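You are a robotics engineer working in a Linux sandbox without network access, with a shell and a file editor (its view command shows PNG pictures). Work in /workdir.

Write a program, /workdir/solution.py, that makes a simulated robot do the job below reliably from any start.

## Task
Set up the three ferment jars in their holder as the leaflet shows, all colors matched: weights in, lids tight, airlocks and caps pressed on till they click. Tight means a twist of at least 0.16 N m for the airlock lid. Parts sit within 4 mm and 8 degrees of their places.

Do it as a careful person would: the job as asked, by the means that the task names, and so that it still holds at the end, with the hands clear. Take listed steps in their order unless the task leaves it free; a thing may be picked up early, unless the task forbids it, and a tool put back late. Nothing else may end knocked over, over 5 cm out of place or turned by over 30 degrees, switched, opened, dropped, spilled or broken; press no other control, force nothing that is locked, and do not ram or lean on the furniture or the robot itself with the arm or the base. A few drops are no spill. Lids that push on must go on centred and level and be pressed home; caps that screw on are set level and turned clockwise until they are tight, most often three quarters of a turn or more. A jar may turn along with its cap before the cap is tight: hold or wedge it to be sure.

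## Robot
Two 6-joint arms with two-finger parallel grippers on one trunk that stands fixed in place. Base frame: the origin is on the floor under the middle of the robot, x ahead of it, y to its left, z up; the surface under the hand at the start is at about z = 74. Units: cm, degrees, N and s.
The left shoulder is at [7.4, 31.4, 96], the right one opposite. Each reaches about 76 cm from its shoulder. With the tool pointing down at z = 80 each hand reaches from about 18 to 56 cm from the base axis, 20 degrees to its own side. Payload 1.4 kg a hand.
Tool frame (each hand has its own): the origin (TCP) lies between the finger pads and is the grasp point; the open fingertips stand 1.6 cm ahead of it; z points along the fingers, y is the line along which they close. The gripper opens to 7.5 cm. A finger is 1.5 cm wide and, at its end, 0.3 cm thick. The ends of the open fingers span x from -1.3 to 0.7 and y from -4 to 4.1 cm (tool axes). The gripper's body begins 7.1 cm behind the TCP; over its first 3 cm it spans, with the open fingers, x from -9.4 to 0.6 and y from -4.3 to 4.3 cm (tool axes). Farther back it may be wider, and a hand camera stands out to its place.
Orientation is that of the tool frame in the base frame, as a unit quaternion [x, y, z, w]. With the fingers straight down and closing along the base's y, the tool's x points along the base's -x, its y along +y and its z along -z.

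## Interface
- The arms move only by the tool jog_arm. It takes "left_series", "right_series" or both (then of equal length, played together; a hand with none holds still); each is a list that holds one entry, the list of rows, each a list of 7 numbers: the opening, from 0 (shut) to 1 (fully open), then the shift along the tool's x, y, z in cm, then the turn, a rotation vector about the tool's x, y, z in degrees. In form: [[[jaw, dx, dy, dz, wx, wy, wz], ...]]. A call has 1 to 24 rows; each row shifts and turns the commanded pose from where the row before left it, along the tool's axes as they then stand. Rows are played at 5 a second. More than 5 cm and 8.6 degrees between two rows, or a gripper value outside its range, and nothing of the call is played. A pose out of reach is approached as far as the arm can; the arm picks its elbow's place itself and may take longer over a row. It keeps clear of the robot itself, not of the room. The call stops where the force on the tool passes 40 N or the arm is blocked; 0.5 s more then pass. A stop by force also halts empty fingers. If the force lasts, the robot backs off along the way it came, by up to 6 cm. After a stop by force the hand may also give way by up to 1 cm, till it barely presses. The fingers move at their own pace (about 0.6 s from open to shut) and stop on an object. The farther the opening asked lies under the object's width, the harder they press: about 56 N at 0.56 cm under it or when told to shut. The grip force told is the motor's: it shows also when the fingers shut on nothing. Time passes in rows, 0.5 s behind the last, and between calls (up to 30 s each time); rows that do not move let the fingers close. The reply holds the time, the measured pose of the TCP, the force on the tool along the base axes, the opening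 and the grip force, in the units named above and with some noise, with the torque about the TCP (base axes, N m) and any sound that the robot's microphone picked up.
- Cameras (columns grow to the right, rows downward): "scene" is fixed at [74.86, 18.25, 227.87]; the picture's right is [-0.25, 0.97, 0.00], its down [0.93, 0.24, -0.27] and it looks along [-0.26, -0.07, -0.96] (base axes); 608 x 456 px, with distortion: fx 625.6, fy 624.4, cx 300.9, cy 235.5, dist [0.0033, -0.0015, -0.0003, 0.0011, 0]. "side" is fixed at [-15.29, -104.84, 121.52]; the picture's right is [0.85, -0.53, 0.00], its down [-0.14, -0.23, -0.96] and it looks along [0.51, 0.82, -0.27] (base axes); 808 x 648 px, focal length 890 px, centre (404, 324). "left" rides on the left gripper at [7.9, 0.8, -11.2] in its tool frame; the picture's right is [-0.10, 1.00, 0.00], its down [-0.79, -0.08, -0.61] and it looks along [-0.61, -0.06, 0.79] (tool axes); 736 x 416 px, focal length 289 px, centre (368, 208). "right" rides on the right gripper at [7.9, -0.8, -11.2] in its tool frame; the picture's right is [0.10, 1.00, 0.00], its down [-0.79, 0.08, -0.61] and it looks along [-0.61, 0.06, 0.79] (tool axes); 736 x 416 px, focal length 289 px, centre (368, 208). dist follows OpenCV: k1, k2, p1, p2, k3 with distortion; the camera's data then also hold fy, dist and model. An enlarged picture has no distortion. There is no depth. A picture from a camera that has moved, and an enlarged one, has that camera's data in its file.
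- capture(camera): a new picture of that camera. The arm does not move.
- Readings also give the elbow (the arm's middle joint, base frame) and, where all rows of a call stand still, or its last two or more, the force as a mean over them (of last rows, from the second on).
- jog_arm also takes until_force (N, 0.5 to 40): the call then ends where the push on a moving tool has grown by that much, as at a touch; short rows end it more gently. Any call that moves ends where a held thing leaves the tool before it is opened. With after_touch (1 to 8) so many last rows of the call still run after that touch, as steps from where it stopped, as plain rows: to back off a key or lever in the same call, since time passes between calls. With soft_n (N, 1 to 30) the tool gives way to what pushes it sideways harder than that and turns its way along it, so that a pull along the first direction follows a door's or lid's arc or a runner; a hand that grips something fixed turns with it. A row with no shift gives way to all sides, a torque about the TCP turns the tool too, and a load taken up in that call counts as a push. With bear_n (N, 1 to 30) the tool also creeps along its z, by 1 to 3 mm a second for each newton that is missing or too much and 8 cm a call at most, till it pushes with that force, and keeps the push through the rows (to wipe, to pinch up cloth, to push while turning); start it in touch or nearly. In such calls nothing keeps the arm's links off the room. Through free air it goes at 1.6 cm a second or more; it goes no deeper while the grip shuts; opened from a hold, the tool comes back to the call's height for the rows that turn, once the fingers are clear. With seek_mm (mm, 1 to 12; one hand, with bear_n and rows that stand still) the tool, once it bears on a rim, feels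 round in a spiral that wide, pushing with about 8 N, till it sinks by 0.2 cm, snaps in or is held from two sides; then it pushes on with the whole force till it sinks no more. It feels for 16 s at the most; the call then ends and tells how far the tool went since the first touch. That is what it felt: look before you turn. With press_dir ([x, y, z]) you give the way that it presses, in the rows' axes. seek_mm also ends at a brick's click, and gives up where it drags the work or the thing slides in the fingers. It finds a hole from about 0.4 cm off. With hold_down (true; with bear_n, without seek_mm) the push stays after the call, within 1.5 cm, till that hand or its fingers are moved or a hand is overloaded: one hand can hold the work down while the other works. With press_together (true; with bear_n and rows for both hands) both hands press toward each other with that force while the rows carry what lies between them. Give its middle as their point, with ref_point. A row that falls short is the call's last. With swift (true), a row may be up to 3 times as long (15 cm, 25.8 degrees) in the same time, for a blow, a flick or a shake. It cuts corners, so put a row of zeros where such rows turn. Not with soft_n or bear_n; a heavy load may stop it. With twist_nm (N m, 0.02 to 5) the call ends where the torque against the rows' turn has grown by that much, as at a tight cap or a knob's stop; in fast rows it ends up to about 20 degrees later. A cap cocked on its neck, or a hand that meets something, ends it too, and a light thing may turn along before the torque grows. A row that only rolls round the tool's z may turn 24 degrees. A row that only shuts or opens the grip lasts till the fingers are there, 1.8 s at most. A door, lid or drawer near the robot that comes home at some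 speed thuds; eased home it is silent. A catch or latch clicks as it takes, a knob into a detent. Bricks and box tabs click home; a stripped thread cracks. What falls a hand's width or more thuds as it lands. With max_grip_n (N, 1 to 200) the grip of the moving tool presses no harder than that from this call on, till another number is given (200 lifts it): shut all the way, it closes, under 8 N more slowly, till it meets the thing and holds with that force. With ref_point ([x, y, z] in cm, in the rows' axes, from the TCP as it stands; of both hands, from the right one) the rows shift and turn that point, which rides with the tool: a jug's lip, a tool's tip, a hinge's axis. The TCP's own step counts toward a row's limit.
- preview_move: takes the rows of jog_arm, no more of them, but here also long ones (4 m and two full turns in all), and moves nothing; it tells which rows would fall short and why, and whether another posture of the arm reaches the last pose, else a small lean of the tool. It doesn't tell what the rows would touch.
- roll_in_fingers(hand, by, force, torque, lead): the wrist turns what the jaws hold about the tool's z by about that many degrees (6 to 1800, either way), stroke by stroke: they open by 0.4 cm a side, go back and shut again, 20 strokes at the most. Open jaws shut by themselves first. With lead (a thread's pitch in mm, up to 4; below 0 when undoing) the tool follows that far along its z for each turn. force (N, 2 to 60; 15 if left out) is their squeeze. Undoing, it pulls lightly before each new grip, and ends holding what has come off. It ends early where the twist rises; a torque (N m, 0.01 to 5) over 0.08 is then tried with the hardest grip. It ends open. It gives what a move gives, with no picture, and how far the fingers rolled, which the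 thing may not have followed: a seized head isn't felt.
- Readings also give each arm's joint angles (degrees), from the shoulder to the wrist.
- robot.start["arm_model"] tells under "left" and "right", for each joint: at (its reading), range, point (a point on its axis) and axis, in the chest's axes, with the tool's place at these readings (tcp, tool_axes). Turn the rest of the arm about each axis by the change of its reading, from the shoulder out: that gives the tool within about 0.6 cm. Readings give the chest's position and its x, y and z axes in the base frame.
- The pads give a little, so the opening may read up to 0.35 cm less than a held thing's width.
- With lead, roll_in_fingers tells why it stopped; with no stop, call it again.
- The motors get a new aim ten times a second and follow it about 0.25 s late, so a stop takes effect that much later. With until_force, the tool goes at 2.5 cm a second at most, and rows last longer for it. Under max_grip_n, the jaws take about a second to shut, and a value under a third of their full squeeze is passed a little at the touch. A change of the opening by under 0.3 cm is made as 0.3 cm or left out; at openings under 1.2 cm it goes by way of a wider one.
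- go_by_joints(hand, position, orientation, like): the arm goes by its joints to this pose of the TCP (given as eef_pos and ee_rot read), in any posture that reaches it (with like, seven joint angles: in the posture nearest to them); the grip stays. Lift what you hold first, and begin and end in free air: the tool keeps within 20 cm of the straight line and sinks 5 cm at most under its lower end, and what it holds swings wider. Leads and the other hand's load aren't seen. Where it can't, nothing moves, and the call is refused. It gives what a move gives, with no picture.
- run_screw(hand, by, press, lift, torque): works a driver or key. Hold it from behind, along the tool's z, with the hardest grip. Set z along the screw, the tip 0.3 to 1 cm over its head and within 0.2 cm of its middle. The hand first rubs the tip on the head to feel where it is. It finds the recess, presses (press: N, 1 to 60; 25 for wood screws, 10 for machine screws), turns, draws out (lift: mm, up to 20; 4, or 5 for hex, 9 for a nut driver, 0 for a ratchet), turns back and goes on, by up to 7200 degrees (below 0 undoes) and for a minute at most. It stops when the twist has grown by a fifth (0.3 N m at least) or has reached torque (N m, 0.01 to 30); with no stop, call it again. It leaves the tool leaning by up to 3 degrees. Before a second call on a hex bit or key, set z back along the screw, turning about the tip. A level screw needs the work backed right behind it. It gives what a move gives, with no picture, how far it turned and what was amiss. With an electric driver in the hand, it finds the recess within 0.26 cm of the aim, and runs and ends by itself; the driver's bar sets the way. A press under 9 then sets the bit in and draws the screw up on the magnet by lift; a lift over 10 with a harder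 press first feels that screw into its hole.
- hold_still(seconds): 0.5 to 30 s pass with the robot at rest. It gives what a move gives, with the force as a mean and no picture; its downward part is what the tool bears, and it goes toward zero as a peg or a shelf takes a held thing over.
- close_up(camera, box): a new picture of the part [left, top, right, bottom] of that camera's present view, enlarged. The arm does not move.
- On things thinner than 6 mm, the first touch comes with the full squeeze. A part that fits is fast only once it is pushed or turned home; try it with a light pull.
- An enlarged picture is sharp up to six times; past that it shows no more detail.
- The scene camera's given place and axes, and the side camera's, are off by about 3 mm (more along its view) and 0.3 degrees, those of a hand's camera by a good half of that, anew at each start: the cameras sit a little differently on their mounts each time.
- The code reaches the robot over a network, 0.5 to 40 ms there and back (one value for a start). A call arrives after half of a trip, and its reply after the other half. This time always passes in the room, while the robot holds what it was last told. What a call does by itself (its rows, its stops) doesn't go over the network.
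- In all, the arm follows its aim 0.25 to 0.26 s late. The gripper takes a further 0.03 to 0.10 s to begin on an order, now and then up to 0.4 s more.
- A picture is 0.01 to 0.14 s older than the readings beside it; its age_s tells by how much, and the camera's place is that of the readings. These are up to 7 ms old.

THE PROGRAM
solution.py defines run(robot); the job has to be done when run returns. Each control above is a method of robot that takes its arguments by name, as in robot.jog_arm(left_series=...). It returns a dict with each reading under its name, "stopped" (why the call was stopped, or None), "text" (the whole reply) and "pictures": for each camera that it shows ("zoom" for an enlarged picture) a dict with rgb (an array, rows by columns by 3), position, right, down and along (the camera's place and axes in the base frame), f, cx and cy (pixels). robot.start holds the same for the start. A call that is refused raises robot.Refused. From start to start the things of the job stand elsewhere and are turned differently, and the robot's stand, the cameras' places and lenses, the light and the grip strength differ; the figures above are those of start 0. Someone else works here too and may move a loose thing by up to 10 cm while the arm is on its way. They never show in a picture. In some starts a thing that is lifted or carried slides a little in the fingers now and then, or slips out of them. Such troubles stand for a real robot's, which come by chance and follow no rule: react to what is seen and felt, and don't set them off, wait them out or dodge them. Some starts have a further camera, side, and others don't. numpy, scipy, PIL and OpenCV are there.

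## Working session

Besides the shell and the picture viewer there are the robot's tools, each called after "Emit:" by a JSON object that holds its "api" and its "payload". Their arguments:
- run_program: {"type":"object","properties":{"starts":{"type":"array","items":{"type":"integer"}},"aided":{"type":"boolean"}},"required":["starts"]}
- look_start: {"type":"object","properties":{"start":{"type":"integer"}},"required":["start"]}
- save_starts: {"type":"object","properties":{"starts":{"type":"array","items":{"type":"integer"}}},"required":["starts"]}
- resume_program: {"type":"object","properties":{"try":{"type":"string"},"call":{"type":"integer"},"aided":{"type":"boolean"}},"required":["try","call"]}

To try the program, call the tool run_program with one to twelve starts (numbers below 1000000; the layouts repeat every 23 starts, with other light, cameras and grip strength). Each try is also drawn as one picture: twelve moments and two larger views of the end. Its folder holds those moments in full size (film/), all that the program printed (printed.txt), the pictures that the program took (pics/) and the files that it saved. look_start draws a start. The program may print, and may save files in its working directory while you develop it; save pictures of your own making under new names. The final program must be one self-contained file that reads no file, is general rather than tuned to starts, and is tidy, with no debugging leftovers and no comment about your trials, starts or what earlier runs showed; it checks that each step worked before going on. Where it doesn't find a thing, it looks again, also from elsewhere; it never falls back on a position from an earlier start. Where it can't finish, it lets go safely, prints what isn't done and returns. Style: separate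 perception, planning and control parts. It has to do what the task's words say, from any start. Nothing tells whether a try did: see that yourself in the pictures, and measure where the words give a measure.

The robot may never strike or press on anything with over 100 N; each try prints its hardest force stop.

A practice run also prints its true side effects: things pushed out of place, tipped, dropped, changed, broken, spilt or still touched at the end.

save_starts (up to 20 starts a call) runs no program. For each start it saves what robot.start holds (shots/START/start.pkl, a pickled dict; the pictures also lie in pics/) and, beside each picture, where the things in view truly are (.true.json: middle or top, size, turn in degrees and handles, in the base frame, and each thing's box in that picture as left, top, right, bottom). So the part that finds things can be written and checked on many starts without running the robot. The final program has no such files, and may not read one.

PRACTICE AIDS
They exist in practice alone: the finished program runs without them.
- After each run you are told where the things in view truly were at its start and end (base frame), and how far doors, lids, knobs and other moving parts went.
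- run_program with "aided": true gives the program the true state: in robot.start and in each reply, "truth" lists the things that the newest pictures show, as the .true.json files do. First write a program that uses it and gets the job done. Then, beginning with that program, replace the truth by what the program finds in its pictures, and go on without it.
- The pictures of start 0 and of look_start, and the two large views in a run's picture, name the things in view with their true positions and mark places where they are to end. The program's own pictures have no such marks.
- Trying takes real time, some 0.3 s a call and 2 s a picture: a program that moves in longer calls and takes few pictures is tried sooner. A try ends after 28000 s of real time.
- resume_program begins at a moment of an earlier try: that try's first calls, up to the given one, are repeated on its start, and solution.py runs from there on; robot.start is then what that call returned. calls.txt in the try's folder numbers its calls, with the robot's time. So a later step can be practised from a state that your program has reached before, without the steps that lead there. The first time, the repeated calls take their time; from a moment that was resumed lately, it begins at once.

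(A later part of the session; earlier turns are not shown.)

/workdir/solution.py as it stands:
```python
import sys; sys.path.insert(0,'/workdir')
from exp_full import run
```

Emit:
{"api": "run_program", "payload": {"starts": [103,110,111,112,113,114,115,116,117,118,119,120], "aided": true}}

```text
start 103: the program ran to its end; ended at 1250 s after 969 calls; force stops 0; side effects: none; picture: runs/024_start103/film.png
truly, at the start (base frame, cm): jar holder middle [46.4, 13.5, 74.9], turned 11.0 degrees; cabbage ferment jar middle [59.7, 44.3, 80.2], turned -92.0 degrees; pickling weight middle [43.7, 53.3, 76.1], turned 104.0 degrees; beet ferment jar middle [50.2, 34.0, 80.2], turned -1.0 degrees; pickling weight middle [48.7, 44.7, 76.2], turned 88.0 degrees; carrot ferment jar middle [57.6, 54.5, 80.2], turned 133.0 degrees; pickling weight middle [42.8, 32.4, 76.0], turned -21.0 degrees; airlock lid middle [54.0, -25.5, 76.1], turned 90.0 degrees; airlock middle [71.5, -11.9, 75.6], turned 162.0 degrees; airlock cap middle [43.9, -13.1, 75.5], turned -167.0 degrees; airlock lid middle [54.0, -7.5, 76.1], turned 90.0 degrees; airlock middle [62.0, -20.4, 76.4], turned 82.0 degrees; airlock cap middle [46.0, -25.5, 75.5], turned 90.0 degrees; airlock lid middle [54.0, -16.5, 76.1], turned 90.0 degrees; airlock middle [62.0, -25.5, 78.7], turned 90.0 degrees; airlock cap middle [43.8, -6.6, 75.5], turned -36.0 degrees
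truly, at the end (base frame, cm): jar holder middle [46.1, 13.5, 74.9], turned 12.0 degrees; cabbage ferment jar middle [36.6, 12.7, 79.8], turned -78.0 degrees; pickling weight middle [45.9, 14.6, 83.4], turned 24.0 degrees; beet ferment jar middle [45.9, 14.7, 79.8], turned 10.0 degrees; carrot ferment jar middle [55.3, 16.7, 79.8], turned 101.0 degrees; pickling weight middle [55.3, 16.7, 83.4], turned -130.0 degrees; airlock lid middle [36.6, 12.7, 85.2], turned 2.0 degrees; airlock middle [36.6, 12.7, 88.8], turned -107.0 degrees; airlock cap middle [36.6, 12.7, 92.1], turned -123.0 degrees; airlock lid middle [45.9, 14.7, 85.2], turned -73.0 degrees; airlock middle [45.9, 14.7, 88.8], turned -145.0 degrees; airlock cap middle [45.9, 14.7, 92.1], turned 80.0 degrees; airlock lid middle [55.3, 16.7, 85.2], turned -60.0 degrees; airlock middle [55.3, 16.7, 88.8], turned 113.0 degrees; airlock cap middle [55.3, 16.7, 92.1], turned -24.0 degrees; jar board middle [54.2, 44.5, 74.4], turned -92.0 degrees
purple airlock: the right arm was held up
All three jars are set up.

start 110: the program ran to its end; ended at 1115 s after 813 calls; force stops 0; side effects: none; picture: runs/024_start110/film.png
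truly, at the start (base frame, cm): jar holder middle [42.5, 11.5, 74.9], turned 146.0 degrees; cabbage ferment jar middle [53.6, 39.9, 80.2], turned 110.0 degrees; pickling weight middle [41.8, 50.7, 76.2], turned -109.0 degrees; beet ferment jar middle [54.8, 31.8, 80.2], turned -93.0 degrees; pickling weight middle [45.5, 37.4, 76.2], turned -39.0 degrees; carrot ferment jar middle [50.5, 49.8, 80.2], turned -105.0 degrees; pickling weight middle [48.2, 28.4, 76.2], turned 85.0 degrees; airlock lid middle [48.0, -28.4, 76.1], turned 87.0 degrees; airlock middle [56.8, -10.8, 78.7], turned 87.0 degrees; airlock cap middle [40.4, -19.0, 75.5], turned 87.0 degrees; airlock lid middle [48.9, -10.4, 76.1], turned 87.0 degrees; airlock middle [63.7, -20.1, 75.6], turned -1.0 degrees; airlock cap middle [40.0, -28.0, 75.5], turned 87.0 degrees; airlock lid middle [48.4, -19.4, 76.1], turned 87.0 degrees; airlock middle [64.0, -31.1, 75.6], turned 177.0 degrees; airlock cap middle [39.0, -12.7, 75.5], turned -150.0 degrees
truly, at the end (base frame, cm): jar holder middle [42.6, 11.5, 74.9], turned 146.0 degrees; cabbage ferment jar middle [50.0, 5.2, 79.8], turned 55.0 degrees; pickling weight middle [50.1, 5.1, 83.4], turned -144.0 degrees; beet ferment jar middle [42.0, 10.6, 79.8], turned -35.0 degrees; pickling weight middle [34.0, 15.8, 83.4], turned -134.0 degrees; carrot ferment jar middle [34.0, 15.9, 79.8], turned -125.0 degrees; pickling weight middle [42.1, 10.6, 83.4], turned -1.0 degrees; airlock lid middle [50.0, 5.2, 85.2], turned -20.0 degrees; airlock middle [50.0, 5.2, 88.8], turned 126.0 degrees; airlock cap middle [50.0, 5.2, 92.1], turned 113.0 degrees; airlock lid middle [42.0, 10.6, 85.2], turned -128.0 degrees; airlock middle [42.0, 10.6, 88.8],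 turned 50.0 degrees; airlock cap middle [42.0, 10.6, 92.1], turned 58.0 degrees; airlock lid middle [34.0, 15.9, 85.2], turned -32.0 degrees; airlock middle [34.0, 15.9, 88.8], turned 121.0 degrees; airlock cap middle [34.0, 15.9, 92.1], turned -123.0 degrees
All three jars are set up.

start 111: the program crashed; ended at 22 s after 18 calls; force stops 0; side effects: none; picture: runs/024_start111/film.png
truly, at the start (base frame, cm): jar holder middle [51.6, 17.5, 74.9], turned -93.0 degrees; cabbage ferment jar middle [58.7, 49.7, 80.2], turned 63.0 degrees; pickling weight middle [47.2, 63.1, 76.0], turned 135.0 degrees; beet ferment jar middle [59.5, 39.9, 80.2], turned -91.0 degrees; pickling weight middle [48.7, 48.2, 76.2], turned 88.0 degrees; carrot ferment jar middle [59.6, 57.9, 80.2], turned -91.0 degrees; pickling weight middle [47.9, 41.6, 76.2], turned 40.0 degrees; airlock lid middle [54.0, -20.5, 76.1], turned 90.0 degrees; airlock middle [63.6, -5.4, 76.4], turned 94.0 degrees; airlock cap middle [46.0, -13.8, 75.5], turned -4.0 degrees; airlock lid middle [54.0, -2.5, 76.1], turned 90.0 degrees; airlock middle [60.3, 8.1, 75.6], turned -51.0 degrees; airlock cap middle [46.0, -20.5, 75.5], turned 90.0 degrees; airlock lid middle [54.0, -11.5, 76.1], turned 90.0 degrees; airlock middle [70.1, -13.0, 75.6], turned -4.0 degrees; airlock cap middle [47.1, -5.5, 75.5], turned 95.0 degrees
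truly, at the end (base frame, cm): jar holder middle [51.6, 17.5, 74.9], turned -93.0 degrees; cabbage ferment jar middle [58.7, 49.7, 80.2], turned 63.0 degrees; pickling weight middle [47.2, 63.1, 76.0], turned 135.0 degrees; beet ferment jar middle [59.5, 39.9, 80.2], turned -91.0 degrees; pickling weight middle [48.7, 48.2, 76.2], turned 88.0 degrees; carrot ferment jar middle [59.6, 57.9, 80.2], turned -91.0 degrees; pickling weight middle [47.9, 41.6, 76.2], turned 40.0 degrees; airlock lid middle [54.0, -20.5, 76.1], turned 90.0 degrees; airlock middle [63.6, -5.4, 76.4], turned 94.0 degrees; airlock cap middle [46.0, -13.8, 75.5], turned -4.0 degrees; airlock lid middle [54.0, -2.5, 76.1], turned 90.0 degrees; airlock middle [60.3, 8.1, 75.6], turned -51.0 degrees; airlock cap middle [46.0, -20.5, 75.5], turned 90.0 degrees; airlock lid middle [54.0, -11.5, 76.1], turned 90.0 degrees; airlock middle [70.1, -13.0, 75.6], turned -4.0 degrees; airlock cap middle [47.1, -5.5, 75.5], turned 95.0 degrees
Not done: green jar, purple jar, orange jar, weight, weight, weight, green lid, purple lid, orange lid, green airlock, purple airlock, orange airlock, green cap, purple cap, orange cap.
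Traceback (most recent call last):
  File "/workdir/exp_full.py", line 51, in run
    try: job.work()
         ~~~~~~~~^^
  File "/workdir/lib.py", line 2446, in work
    self.find([self.world.holder, *todo])
    ~~~~~~~~~^^^^^^^^^^^^^^^^^^^^^^^^^^^^
  File "/workdir/lib.py", line 2395, in find
    self.survey(places)
    ~~~~~~~~~~~^^^^^^^^
  File "/workdir/exp_full.py", line 38, in g
    log(show(self,*a,**k)); return f(self,*a,**k)
                                   ~^^^^^^^^^^^^^
  File "/workdir/lib.py", line 2388, in survey
    self.eyes.make_out(shots)
    ~~~~~~~~~~~~~~~~~~^^^^^^^
  File "/workdir/lib.py", line 1233, in make_out
    self.calibrate(shots, lost)
    ~~~~~~~~~~~~~~^^^^^^^^^^^^^
  File "/workdir/lib.py", line 1155, in calibrate
    self.calibration.update(shot, board, fit)
    ~~~~~~~~~~~~~~~~~~~~~~~^^^^^^^^^^^^^^^^^^
  File "/workdir/lib.py", line 929, in update
    key.T = stepped(key.T, np.eye(6)[:, self.PLANAR] @ step[i])
            ~~~~~~~^^^^^^^^^^^^^^^^^^^^^^^^^^^^^^^^^^^^^^^^^^^^
  File "/workdir/lib.py", line 79, in stepped
    return pose(T[:3, 3] + step[:3], rot(step[3:]) @ T[:3, :3])
                ~^^^^^^^
TypeError: 'NoneType' object is not subscriptable

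start 112: the program ran to its end; ended at 1164 s after 828 calls; force stops 0; side effects: none; picture: runs/024_start112/film.png
truly, at the start (base frame, cm): jar holder middle [50.2, 4.0, 74.9], turned 0.0 degrees; cabbage ferment jar middle [56.9, 33.8, 80.2], turned 174.0 degrees; pickling weight middle [46.5, 48.7, 76.1], turned -97.0 degrees; beet ferment jar middle [57.7, 22.7, 80.2], turned -39.0 degrees; pickling weight middle [44.9, 36.8, 76.2], turned -124.0 degrees; carrot ferment jar middle [59.2, 46.9, 80.2], turned -2.0 degrees; pickling weight middle [45.3, 28.8, 76.2], turned 83.0 degrees; airlock lid middle [52.7, -36.2, 76.1], turned 88.0 degrees; airlock middle [64.3, -11.8, 75.6], turned 173.0 degrees; airlock cap middle [45.0, -27.0, 75.5], turned 88.0 degrees; airlock lid middle [53.2, -18.2, 76.1], turned 88.0 degrees; airlock middle [61.0, -27.5, 78.7], turned 88.0 degrees; airlock cap middle [44.7, -36.0, 75.5], turned 88.0 degrees; airlock lid middle [52.1, -26.2, 76.1], turned -67.0 degrees; airlock middle [60.4, -33.0, 76.4], turned -70.0 degrees; airlock cap middle [43.8, -17.6, 75.5], turned -22.0 degrees
truly, at the end (base frame, cm): jar holder middle [50.4, 4.0, 74.9], turned -1.0 degrees; cabbage ferment jar middle [40.8, 5.4, 79.8], turned 178.0 degrees; pickling weight middle [40.7, 5.4, 83.4], turned -97.0 degrees; beet ferment jar middle [50.4, 5.3, 79.8], turned -92.0 degrees; pickling weight middle [50.5, 5.2, 83.4], turned -156.0 degrees; carrot ferment jar middle [60.0, 5.1, 79.8], turned -2.0 degrees; pickling weight middle [60.0, 5.2, 83.4], turned 9.0 degrees; airlock lid middle [40.8, 5.4, 85.2], turned -37.0 degrees; airlock middle [40.8, 5.4, 88.8], turned -173.0 degrees; airlock cap middle [40.8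, 5.4, 92.1], turned 78.0 degrees; airlock lid middle [50.4, 5.3, 85.2], turned -115.0 degrees; airlock middle [50.4, 5.3, 88.8], turned 129.0 degrees; airlock cap middle [50.4, 5.3, 92.1], turned -173.0 degrees; airlock lid middle [60.0, 5.1, 85.2], turned 108.0 degrees; airlock middle [60.0, 5.1, 88.8], turned 91.0 degrees; airlock cap middle [60.0, 5.1, 92.1], turned 18.0 degrees
All three jars are set up.

start 113: the program ran to its end; ended at 407 s after 322 calls; force stops 0; side effects: none; picture: runs/024_start113/film.png
truly, at the start (base frame, cm): jar holder middle [52.9, 1.5, 74.9], turned 178.0 degrees; cabbage ferment jar middle [63.0, 22.3, 80.2], turned 150.0 degrees; pickling weight middle [48.3, 44.5, 76.2], turned 19.0 degrees; beet ferment jar middle [54.3, 26.5, 80.2], turned 95.0 degrees; pickling weight middle [66.2, 33.2, 75.4], turned -121.0 degrees; carrot ferment jar middle [59.9, 45.8, 80.2], turned 68.0 degrees; pickling weight middle [48.7, 35.6, 76.2], turned 33.0 degrees; airlock lid middle [51.8, -37.9, 76.1], turned 145.0 degrees; airlock middle [71.4, -15.2, 75.6], turned -170.0 degrees; airlock cap middle [46.0, -26.5, 75.5], turned 90.0 degrees; airlock lid middle [54.0, -17.5, 76.1], turned 90.0 degrees; airlock middle [63.5, -22.4, 76.4], turned 48.0 degrees; airlock cap middle [43.7, -35.8, 75.5], turned 117.0 degrees; airlock lid middle [54.0, -26.5, 76.1], turned 90.0 degrees; airlock middle [71.1, -32.1, 75.6], turned 177.0 degrees; airlock cap middle [44.4, -15.0, 75.5], turned -64.0 degrees
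truly, at the end (base frame, cm): jar holder middle [53.0, 1.5, 74.9], turned 178.0 degrees; cabbage ferment jar middle [62.6, -0.1, 79.8], turned 89.0 degrees; pickling weight middle [43.5, 0.7, 83.4], turned 15.0 degrees; beet ferment jar middle [53.0, 0.3, 79.8], turned 89.0 degrees; pickling weight middle [62.6, -0.2, 83.4], turned -162.0 degrees; carrot ferment jar middle [43.5, 0.6, 79.8], turned -2.0 degrees; pickling weight middle [53.2, 0.3, 83.4], turned 21.0 degrees; airlock lid middle [48.2, 15.0, 75.3], turned 146.0 degrees; airlock middle [71.4, -15.2, 75.6], turned -170.0 degrees; airlock cap middle [46.0, -26.5, 75.5], turned 90.0 degrees; airlock lid middle [54.0, -17.5, 76.1], turned 90.0 degrees; airlock middle [63.5, -22.4, 76.4], turned 48.0 degrees; airlock cap middle [43.7, -35.8, 75.5], turned 117.0 degrees; airlock lid middle [54.0, -26.5, 76.1], turned 90.0 degrees; airlock middle [71.1, -32.1, 75.6], turned 177.0 degrees; airlock cap middle [44.4, -15.0, 75.5], turned -64.0 degrees
green lid: the holder has moved
green lid: the holder has moved
green lid: the holder has moved
green lid: the holder has moved
green lid: the holder has moved
green lid: the holder has moved
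green lid: the holder has moved
green lid: the holder has moved
Giving up the green lid could not be fitted
Not done: green lid, purple lid, orange lid, green airlock, purple airlock, orange airlock, green cap, purple cap, orange cap.

start 114: the program ran to its end; ended at 1163 s after 826 calls; force stops 0; side effects: none; picture: runs/024_start114/film.png
truly, at the start (base frame, cm): jar holder middle [43.5, 7.4, 74.9], turned -179.0 degrees; cabbage ferment jar middle [56.2, 37.7, 80.2], turned -96.0 degrees; pickling weight middle [45.0, 51.0, 76.2], turned 161.0 degrees; beet ferment jar middle [55.2, 28.8, 80.2], turned -96.0 degrees; pickling weight middle [45.9, 43.7, 76.2], turned -1.0 degrees; carrot ferment jar middle [59.8, 46.9, 80.2], turned 130.0 degrees; pickling weight middle [42.7, 34.8, 76.2], turned 72.0 degrees; airlock lid middle [47.8, -29.6, 76.1], turned 92.0 degrees; airlock middle [55.3, -11.4, 78.7], turned 92.0 degrees; airlock cap middle [39.5, -20.8, 75.5], turned 92.0 degrees; airlock lid middle [48.5, -11.1, 76.1], turned -118.0 degrees; airlock middle [55.5, -20.4, 78.7], turned 92.0 degrees; airlock cap middle [39.8, -29.8, 75.5], turned 92.0 degrees; airlock lid middle [47.5, -20.6, 76.1], turned 92.0 degrees; airlock middle [55.0, -25.1, 76.4], turned 74.0 degrees; airlock cap middle [39.3, -11.8, 75.5], turned 92.0 degrees
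truly, at the end (base frame, cm): jar holder middle [43.6, 7.5, 74.9], turned -179.0 degrees; cabbage ferment jar middle [53.3, 6.4, 79.8], turned -90.0 degrees; pickling weight middle [53.4, 6.3, 83.4], turned 130.0 degrees; beet ferment jar middle [43.7, 6.3, 79.8], turned 179.0 degrees; pickling weight middle [34.2, 6.1, 83.4], turned -1.0 degrees; carrot ferment jar middle [34.1, 6.1, 79.8], turned -1.0 degrees; pickling weight middle [43.7, 6.2, 83.4], turned 40.0 degrees; airlock lid middle [53.3, 6.4, 85.2], turned -80.0 degrees; airlock middle [53.3, 6.4, 88.8], turned 122.0 degrees; airlock cap middle [53.3, 6.4, 92.1], turned 115.0 degrees; airlock lid middle [43.7, 6.3, 85.2], turned 37.0 degrees; airlock middle [43.7, 6.3, 88.8], turned 131.0 degrees; airlock cap middle [43.7, 6.3, 92.1], turned -149.0 degrees; airlock lid middle [34.1, 6.1, 85.2], turned -119.0 degrees; airlock middle [34.1, 6.1, 88.8], turned -115.0 degrees; airlock cap middle [34.1, 6.1, 92.1], turned 62.0 degrees
orange jar: stopped in row 4 (left hand): the held thing left the tool; the commanded pose is now the measured one
All three jars are set up.

start 115: the program ran to its end; ended at 1120 s after 756 calls; force stops 0; side effects: none; picture: runs/024_start115/film.png
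truly, at the start (base frame, cm): jar holder middle [42.8, 14.9, 74.9], turned 30.0 degrees; cabbage ferment jar middle [56.2, 45.2, 80.2], turned -157.0 degrees; pickling weight middle [46.1, 58.3, 76.0], turned -155.0 degrees; beet ferment jar middle [54.5, 35.5, 80.2], turned -90.0 degrees; pickling weight middle [41.3, 48.4, 76.2], turned 179.0 degrees; carrot ferment jar middle [54.5, 53.5, 80.2], turned -90.0 degrees; pickling weight middle [47.0, 35.2, 76.2], turned 109.0 degrees; airlock lid middle [49.0, -25.5, 76.1], turned 90.0 degrees; airlock middle [67.2, -11.1, 75.6], turned 177.0 degrees; airlock cap middle [39.0, -13.8, 75.5], turned 175.0 degrees; airlock lid middle [48.2, -5.2, 76.1], turned 9.0 degrees; airlock middle [41.3, -21.5, 76.4], turned 164.0 degrees; airlock cap middle [42.5, -27.5, 75.5], turned -3.0 degrees; airlock lid middle [49.0, -16.5, 76.1], turned 90.0 degrees; airlock middle [57.0, -25.5, 78.7], turned 90.0 degrees; airlock cap middle [39.3, -5.4, 75.5], turned 1.0 degrees
truly, at the end (base frame, cm): jar holder middle [42.8, 14.9, 74.9], turned 30.0 degrees; cabbage ferment jar middle [33.9, 11.2, 79.8], turned -152.0 degrees; pickling weight middle [50.5, 20.6, 83.4], turned -115.0 degrees; beet ferment jar middle [42.3, 16.0, 79.8], turned -62.0 degrees; pickling weight middle [33.9, 11.3, 83.4], turned -154.0 degrees; carrot ferment jar middle [50.5, 20.7, 79.8], turned -62.0 degrees; pickling weight middle [42.3, 16.0, 83.4], turned 134.0 degrees; airlock lid middle [33.9, 11.2, 85.2], turned -133.0 degrees; airlock middle [28.0, -5.9, 75.6], turned -150.0 degrees; airlock cap middle [39.0, -13.8, 75.5], turned 174.0 degrees; airlock lid middle [42.3, 16.0, 85.2], turned -139.0 degrees; airlock middle [42.3, 16.0, 88.8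], turned 169.0 degrees; airlock cap middle [42.4, -27.5, 75.5], turned -3.0 degrees; airlock lid middle [50.5, 20.7, 85.2], turned -60.0 degrees; airlock middle [50.5, 20.7, 88.8], turned 100.0 degrees; airlock cap middle [39.3, -5.4, 75.5], turned 1.0 degrees
orange lid: the orange lid is not where it was
orange lid: the orange lid is not where it was
orange lid: the holder has moved
green airlock: the green airlock has moved
green airlock: the holder has moved
green airlock: the holder has moved
green airlock: the holder has moved
green airlock: the holder has moved
green airlock: the holder has moved
green airlock: the holder has moved
green airlock: the holder has moved
Giving up the green airlock could not be fitted
Not done: green airlock, green cap, purple cap, orange cap.

start 116: the program ran to its end; ended at 1218 s after 871 calls; force stops 0; side effects: none; picture: runs/024_start116/film.png
truly, at the start (base frame, cm): jar holder middle [46.8, 15.6, 74.9], turned -35.0 degrees; cabbage ferment jar middle [59.3, 49.0, 80.2], turned -7.0 degrees; pickling weight middle [46.1, 55.8, 76.2], turned 81.0 degrees; beet ferment jar middle [60.9, 38.4, 80.2], turned -27.0 degrees; pickling weight middle [45.2, 45.9, 76.2], turned -1.0 degrees; carrot ferment jar middle [56.7, 59.2, 80.0], turned -34.0 degrees; pickling weight middle [51.9, 38.2, 76.2], turned 90.0 degrees; airlock lid middle [53.5, -27.9, 76.1], turned 156.0 degrees; airlock middle [63.5, -3.9, 76.4], turned 97.0 degrees; airlock cap middle [46.0, -16.5, 75.5], turned 90.0 degrees; airlock lid middle [53.9, -6.2, 76.1], turned 135.0 degrees; airlock middle [62.0, -16.5, 78.7], turned 90.0 degrees; airlock cap middle [46.0, -25.5, 75.5], turned 90.0 degrees; airlock lid middle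 [54.0, -16.5, 76.1], turned 90.0 degrees; airlock middle [61.2, -21.6, 76.4], turned 87.0 degrees; airlock cap middle [46.0, -7.5, 75.5], turned 90.0 degrees
truly, at the end (base frame, cm): jar holder middle [46.9, 15.7, 74.9], turned -35.0 degrees; cabbage ferment jar middle [39.7, 22.2, 79.8], turned 55.0 degrees; pickling weight middle [47.8, 16.8, 83.4], turned 47.0 degrees; beet ferment jar middle [47.7, 16.7, 79.8], turned -125.0 degrees; pickling weight middle [39.7, 22.1, 83.4], turned -38.0 degrees; carrot ferment jar middle [55.5, 11.2, 79.8], turned -126.0 degrees; pickling weight middle [55.5, 11.1, 83.4], turned 54.0 degrees; airlock lid middle [39.7, 22.2, 85.2], turned 2.0 degrees; airlock middle [39.7, 22.2, 88.8], turned 105.0 degrees; airlock cap middle [39.7, 22.2, 92.1], turned 86.0 degrees; airlock lid middle [47.7, 16.7, 85.2], turned -70.0 degrees; airlock middle [47.7, 16.7, 88.8], turned 125.0 degrees; airlock cap middle [47.7, 16.7, 92.1], turned -174.0 degrees; airlock lid middle [55.5, 11.2, 85.2], turned -87.0 degrees; airlock middle [55.5, 11.2, 88.8], turned -159.0 degrees; airlock cap middle [55.5, 11.2, 92.1], turned 125.0 degrees
green airlock: the fingers stay 0.6 cm from their place on the green airlock
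green cap: the holder has moved
All three jars are set up.

start 117: the program ran to its end; ended at 1385 s after 1086 calls; force stops 0; side effects: none; picture: runs/024_start117/film.png
truly, at the start (base frame, cm): jar holder middle [51.2, 5.8, 74.9], turned 14.0 degrees; cabbage ferment jar middle [66.7, 28.9, 79.8], turned -6.0 degrees; pickling weight middle [48.5, 38.5, 76.2], turned 90.0 degrees; beet ferment jar middle [59.5, 20.5, 80.2], turned -90.0 degrees; pickling weight middle [50.2, 30.0, 76.2], turned 165.0 degrees; carrot ferment jar middle [58.4, 41.8, 80.2], turned -110.0 degrees; pickling weight middle [51.7, 23.2, 76.2], turned -121.0 degrees; airlock lid middle [54.0, -40.5, 76.1], turned 90.0 degrees; airlock middle [61.9, -15.8, 75.8], turned 143.0 degrees; airlock cap middle [44.8, -30.5, 75.5], turned 110.0 degrees; airlock lid middle [54.0, -22.5, 76.1], turned 90.0 degrees; airlock middle [70.1, -27.7, 75.6], turned -176.0 degrees; airlock cap middle [45.8, -37.6, 75.5], turned -23.0 degrees; airlock lid middle [54.0, -31.5, 76.1], turned 90.0 degrees; airlock middle [64.8, -35.0, 76.3], turned -87.0 degrees; airlock cap middle [46.0, -22.5, 75.5], turned 90.0 degrees
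truly, at the end (base frame, cm): jar holder middle [51.4, 5.8, 74.9], turned 13.0 degrees; cabbage ferment jar middle [41.9, 4.9, 79.8], turned -77.0 degrees; pickling weight middle [42.0, 5.0, 83.4], turned 102.0 degrees; beet ferment jar middle [51.2, 7.0, 79.8], turned -77.0 degrees; pickling weight middle [51.4, 7.0, 83.4], turned 137.0 degrees; carrot ferment jar middle [60.6, 9.1, 79.8], turned -167.0 degrees; pickling weight middle [60.6, 9.1, 83.4], turned -148.0 degrees; airlock lid middle [41.9, 4.9, 85.2], turned 29.0 degrees; airlock middle [41.9, 4.9, 88.8], turned -159.0 degrees; airlock cap middle [41.9, 4.9, 92.1], turned -148.0 degrees; airlock lid middle [51.2, 7.0, 85.2], turned -13.0 degrees; airlock middle [51.2, 7.0, 88.8], turned 113.0 degrees; airlock cap middle [51.2, 7.0, 92.1], turned 79.0 degrees; airlock lid middle [60.6, 9.1, 85.2], turned -29.0 degrees; airlock middle [60.6, 9.1, 88.8], turned 171.0 degrees; airlock cap middle [60.6, 9.1, 92.1], turned 133.0 degrees
orange lid: the holder has moved
orange cap: the orange cap does not go in
All three jars are set up.

start 118: the program ran to its end; ended at 1194 s after 822 calls; force stops 0; side effects: none; picture: runs/024_start118/film.png
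truly, at the start (base frame, cm): jar holder middle [41.0, 5.4, 74.9], turned 21.0 degrees; cabbage ferment jar middle [52.0, 33.1, 80.2], turned 154.0 degrees; pickling weight middle [43.2, 46.3, 76.2], turned -150.0 degrees; beet ferment jar middle [61.2, 29.1, 79.8], turned -5.0 degrees; pickling weight middle [61.2, 21.5, 75.4], turned -14.0 degrees; carrot ferment jar middle [51.7, 45.6, 80.2], turned -69.0 degrees; pickling weight middle [44.4, 36.9, 76.2], turned 92.0 degrees; airlock lid middle [49.0, -35.5, 76.1], turned 90.0 degrees; airlock middle [57.0, -17.5, 78.7], turned 90.0 degrees; airlock cap middle [40.1, -25.8, 75.5], turned 28.0 degrees; airlock lid middle [49.0, -17.5, 76.1], turned 90.0 degrees; airlock middle [57.0, -26.5, 78.7], turned 90.0 degrees; airlock cap middle [41.0, -35.5, 75.5], turned 90.0 degrees; airlock lid middle [49.0, -26.5, 76.1], turned 90.0 degrees; airlock middle [57.0, -35.5, 78.7], turned 90.0 degrees; airlock cap middle [42.0, -12.6, 75.2], turned 103.0 degrees
truly, at the end (base frame, cm): jar holder middle [41.0, 5.4, 74.9], turned 21.0 degrees; cabbage ferment jar middle [31.6, 3.0, 79.8], turned 109.0 degrees; pickling weight middle [31.5, 3.0, 83.4], turned -111.0 degrees; beet ferment jar middle [40.6, 6.6, 79.8], turned -70.0 degrees; pickling weight middle [49.7, 10.0, 83.4], turned 8.0 degrees; carrot ferment jar middle [49.6, 10.0, 79.8], turned -70.0 degrees; pickling weight middle [40.7, 6.5, 83.4], turned 111.0 degrees; airlock lid middle [31.6, 3.0, 85.2], turned -71.0 degrees; airlock middle [31.6, 3.0, 88.8], turned 122.0 degrees; airlock cap middle [31.6, 3.0, 92.1], turned 59.0 degrees; airlock lid middle [40.6, 6.6, 85.2], turned 6.0 degrees; airlock middle [40.6, 6.6, 88.8], turned 121.0 degrees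; airlock cap middle [40.6, 6.6, 92.1], turned 70.0 degrees; airlock lid middle [49.6, 10.0, 85.2], turned -2.0 degrees; airlock middle [49.6, 10.0, 88.8], turned 106.0 degrees; airlock cap middle [49.6, 10.0, 92.1], turned -167.0 degrees
orange airlock: the orange airlock has moved
orange airlock: the orange airlock is not where it was
All three jars are set up.

start 119: the program ran to its end; ended at 518 s after 284 calls; force stops 0; side effects: none; picture: runs/024_start119/film.png
truly, at the start (base frame, cm): jar holder middle [52.0, 12.9, 74.9], turned -4.0 degrees; cabbage ferment jar middle [56.6, 44.4, 80.2], turned -106.0 degrees; pickling weight middle [44.3, 54.0, 76.2], turned 177.0 degrees; beet ferment jar middle [59.9, 31.1, 80.2], turned 70.0 degrees; pickling weight middle [43.9, 46.1, 76.2], turned -33.0 degrees; carrot ferment jar middle [55.2, 56.4, 80.2], turned 135.0 degrees; pickling weight middle [49.4, 33.3, 76.2], turned -138.0 degrees; airlock lid middle [51.4, -26.0, 76.1], turned -11.0 degrees; airlock middle [70.9, -9.6, 75.6], turned 164.0 degrees; airlock cap middle [44.8, -15.3, 75.5], turned 4.0 degrees; airlock lid middle [54.0, -7.5, 76.1], turned 90.0 degrees; airlock middle [61.4, 4.4, 75.6], turned -58.0 degrees; airlock cap middle [43.8, -23.1, 75.5], turned 83.0 degrees; airlock lid middle [55.7, -15.9, 76.1], turned 12.0 degrees; airlock middle [57.8, -20.1, 76.4], turned 130.0 degrees; airlock cap middle [44.8, -7.6, 75.5], turned 138.0 degrees
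truly, at the end (base frame, cm): jar holder middle [51.9, 12.9, 74.9], turned -4.0 degrees; cabbage ferment jar middle [56.6, 44.4, 80.2], turned -106.0 degrees; pickling weight middle [44.3, 54.0, 76.2], turned 177.0 degrees; beet ferment jar middle [57.4, 20.7, 78.2], turned 76.0 degrees; pickling weight middle [43.9, 46.1, 76.2], turned -33.0 degrees; carrot ferment jar middle [61.7, 13.4, 79.8], turned 87.0 degrees; pickling weight middle [49.4, 33.3, 76.2], turned -138.0 degrees; airlock lid middle [51.4, -26.0, 76.1], turned -11.0 degrees; airlock middle [70.9, -9.6, 75.6], turned 164.0 degrees; airlock cap middle [44.8, -15.3, 75.5], turned 4.0 degrees; airlock lid middle [54.0, -7.5, 76.1], turned 90.0 degrees; airlock middle [61.4, 4.4, 75.6], turned -59.0 degrees; airlock cap middle [43.8, -23.1, 75.5], turned 83.0 degrees; airlock lid middle [55.7, -15.9, 76.1], turned 12.0 degrees; airlock middle [57.8, -20.1, 76.4], turned 130.0 degrees; airlock cap middle [44.8, -7.6, 75.5], turned 138.0 degrees
purple jar: stopped in row 5 (left hand): the held thing left the tool; the commanded pose is now the measured one
purple jar: the purple jar is not where it was
purple jar: the purple jar is not where it was
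purple jar: the purple jar is not where it was
purple jar: the purple jar is not where it was
purple jar: the purple jar is not where it was
purple jar: the purple jar is not where it was
purple jar: the purple jar is not where it was
Giving up the purple jar could not be fitted
Not done: green jar, purple jar, weight, weight, weight, green lid, purple lid, orange lid, green airlock, purple airlock, orange airlock, green cap, purple cap, orange cap.

start 120: the program ran to its end; ended at 830 s after 550 calls; force stops 0; side effects: fer lock on the floor; picture: runs/024_start120/film.png
truly, at the start (base frame, cm): jar holder middle [47.0, 19.0, 74.9], turned -90.0 degrees; cabbage ferment jar middle [60.6, 51.6, 79.9], turned 176.0 degrees; pickling weight middle [45.9, 57.7, 76.2], turned -71.0 degrees; beet ferment jar middle [59.9, 38.7, 80.0], turned -124.0 degrees; pickling weight middle [46.5, 48.2, 76.2], turned -43.0 degrees; carrot ferment jar middle [56.9, 64.3, 79.9], turned 32.0 degrees; pickling weight middle [38.1, 48.7, 76.0], turned 81.0 degrees; airlock lid middle [49.0, -20.5, 76.1], turned 90.0 degrees; airlock middle [55.7, -7.2, 76.4], turned -114.0 degrees; airlock cap middle [41.0, -11.5, 75.5], turned 90.0 degrees; airlock lid middle [49.0, -2.5, 76.1], turned 90.0 degrees; airlock middle [55.2, -16.7, 76.4], turned -127.0 degrees; airlock cap middle [38.8, -18.6, 75.5], turned -56.0 degrees; airlock lid middle [49.0, -11.5, 76.1], turned 90.0 degrees; airlock middle [61.2, -32.9, 75.6], turned 92.0 degrees; airlock cap middle [39.9, 0.0, 75.5], turned 16.0 degrees
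truly, at the end (base frame, cm): jar holder middle [47.0, 19.0, 74.9], turned -90.0 degrees; cabbage ferment jar middle [48.3, 28.6, 79.8], turned 178.0 degrees; pickling weight middle [48.2, 19.0, 83.4], turned -84.0 degrees; beet ferment jar middle [48.2, 19.0, 79.8], turned 178.0 degrees; pickling weight middle [48.2, 9.5, 83.4], turned -86.0 degrees; carrot ferment jar middle [48.2, 9.4, 79.8], turned -2.0 degrees; pickling weight middle [48.3, 28.6, 83.4], turned -141.0 degrees; airlock lid middle [48.3, 28.6, 85.2], turned -10.0 degrees; airlock middle [55.8, -7.2, 76.4], turned -114.0 degrees; airlock cap middle [41.0, -11.6, 75.5], turned 90.0 degrees; airlock lid middle [48.2, 19.0, 85.2], turned -153.0 degrees; airlock middle [55.2, -16.8, 76.4], turned -127.0 degrees; airlock cap middle [38.9, -18.7, 75.5], turned -56.0 degrees; airlock lid middle [48.2, 9.4, 85.2], turned -115.0 degrees; airlock middle [101.3, 65.2, 1.6], turned -137.0 degrees; airlock cap middle [39.9, -0.1, 75.5], turned 16.0 degrees
orange airlock: the right arm cannot reach there
orange airlock: the orange airlock cannot be fitted as it is held
orange airlock: the orange airlock cannot be fitted as it is held
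orange airlock: the orange airlock cannot be fitted as it is held
orange airlock: the orange airlock cannot be fitted as it is held
orange airlock: the orange airlock cannot be fitted as it is held
orange airlock: the orange airlock cannot be fitted as it is held
Giving up the orange airlock could not be fitted
Not done: green airlock, purple airlock, orange airlock, green cap, purple cap, orange cap.
```

```bash
cd /workdir; ls; wc -l src/*.py; cat build.sh; cat use.sh; cat L; ls runs | tail -30
```

```text
L
__pycache__
ana_play.py
bench.py
build.sh
dev.py
devkit.py
ed.py
exp_block.py
exp_body.py
exp_cache.py
exp_col.py
exp_det.py
exp_dims.py
exp_err.py
exp_err2.py
exp_far.py
exp_fine.py
exp_fine2.py
exp_fr.py
exp_full.py
exp_g.py
exp_k.py
exp_lid.py
exp_one.py
exp_parts.py
exp_plan.py
exp_plan2.py
exp_play.py
exp_prof.py
exp_run1.py
exp_run2.py
exp_stroke.py
exp_tune.py
exp_w.py
kin.py
lib.py
pics
resume.json
runs
shots
showlook.py
showlook2.py
solution.py
src
start0
tmp
tools.py
use.sh
   101 src/a_head.py
   294 src/b_shapes.py
   208 src/c_vision.py
   209 src/d_detect.py
   479 src/e_model.py
   200 src/f_plan.py
   271 src/f_tasks.py
   226 src/g_control.py
   364 src/h_skills.py
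   116 src/i_job.py
  2468 total
cd /workdir; cat src/*.py > lib.py
#!/bin/sh
printf "import sys; sys.path.insert(0,'/workdir')\nfrom $1 import run\n" > /workdir/solution.py
#!/bin/sh
# L run from to [grep -v pattern]
grep -Ev "joints allow|head pan" /workdir/runs/$1/dev.txt | awk -v a=${2:-0} -v b=${3:-99999} '{n=substr($1,2)+0; if(n>=a&&n<=b)print}' | grep -Ev "${4:-XXXX}" | sed -E 's/ +/ /g; s/\[ /[/g; s/ \]/]/g' | cut -c1-190
020_start24
020_start25
020_start32
021_start100
021_start101
021_start102
021_start103
021_start104
021_start105
021_start106
021_start107
021_start108
021_start109
022_start0
022_start100
022_start102
022_start105
023_start100
024_start103
024_start110
024_start111
024_start112
024_start113
024_start114
024_start115
024_start116
024_start117
024_start118
024_start119
024_start120
```

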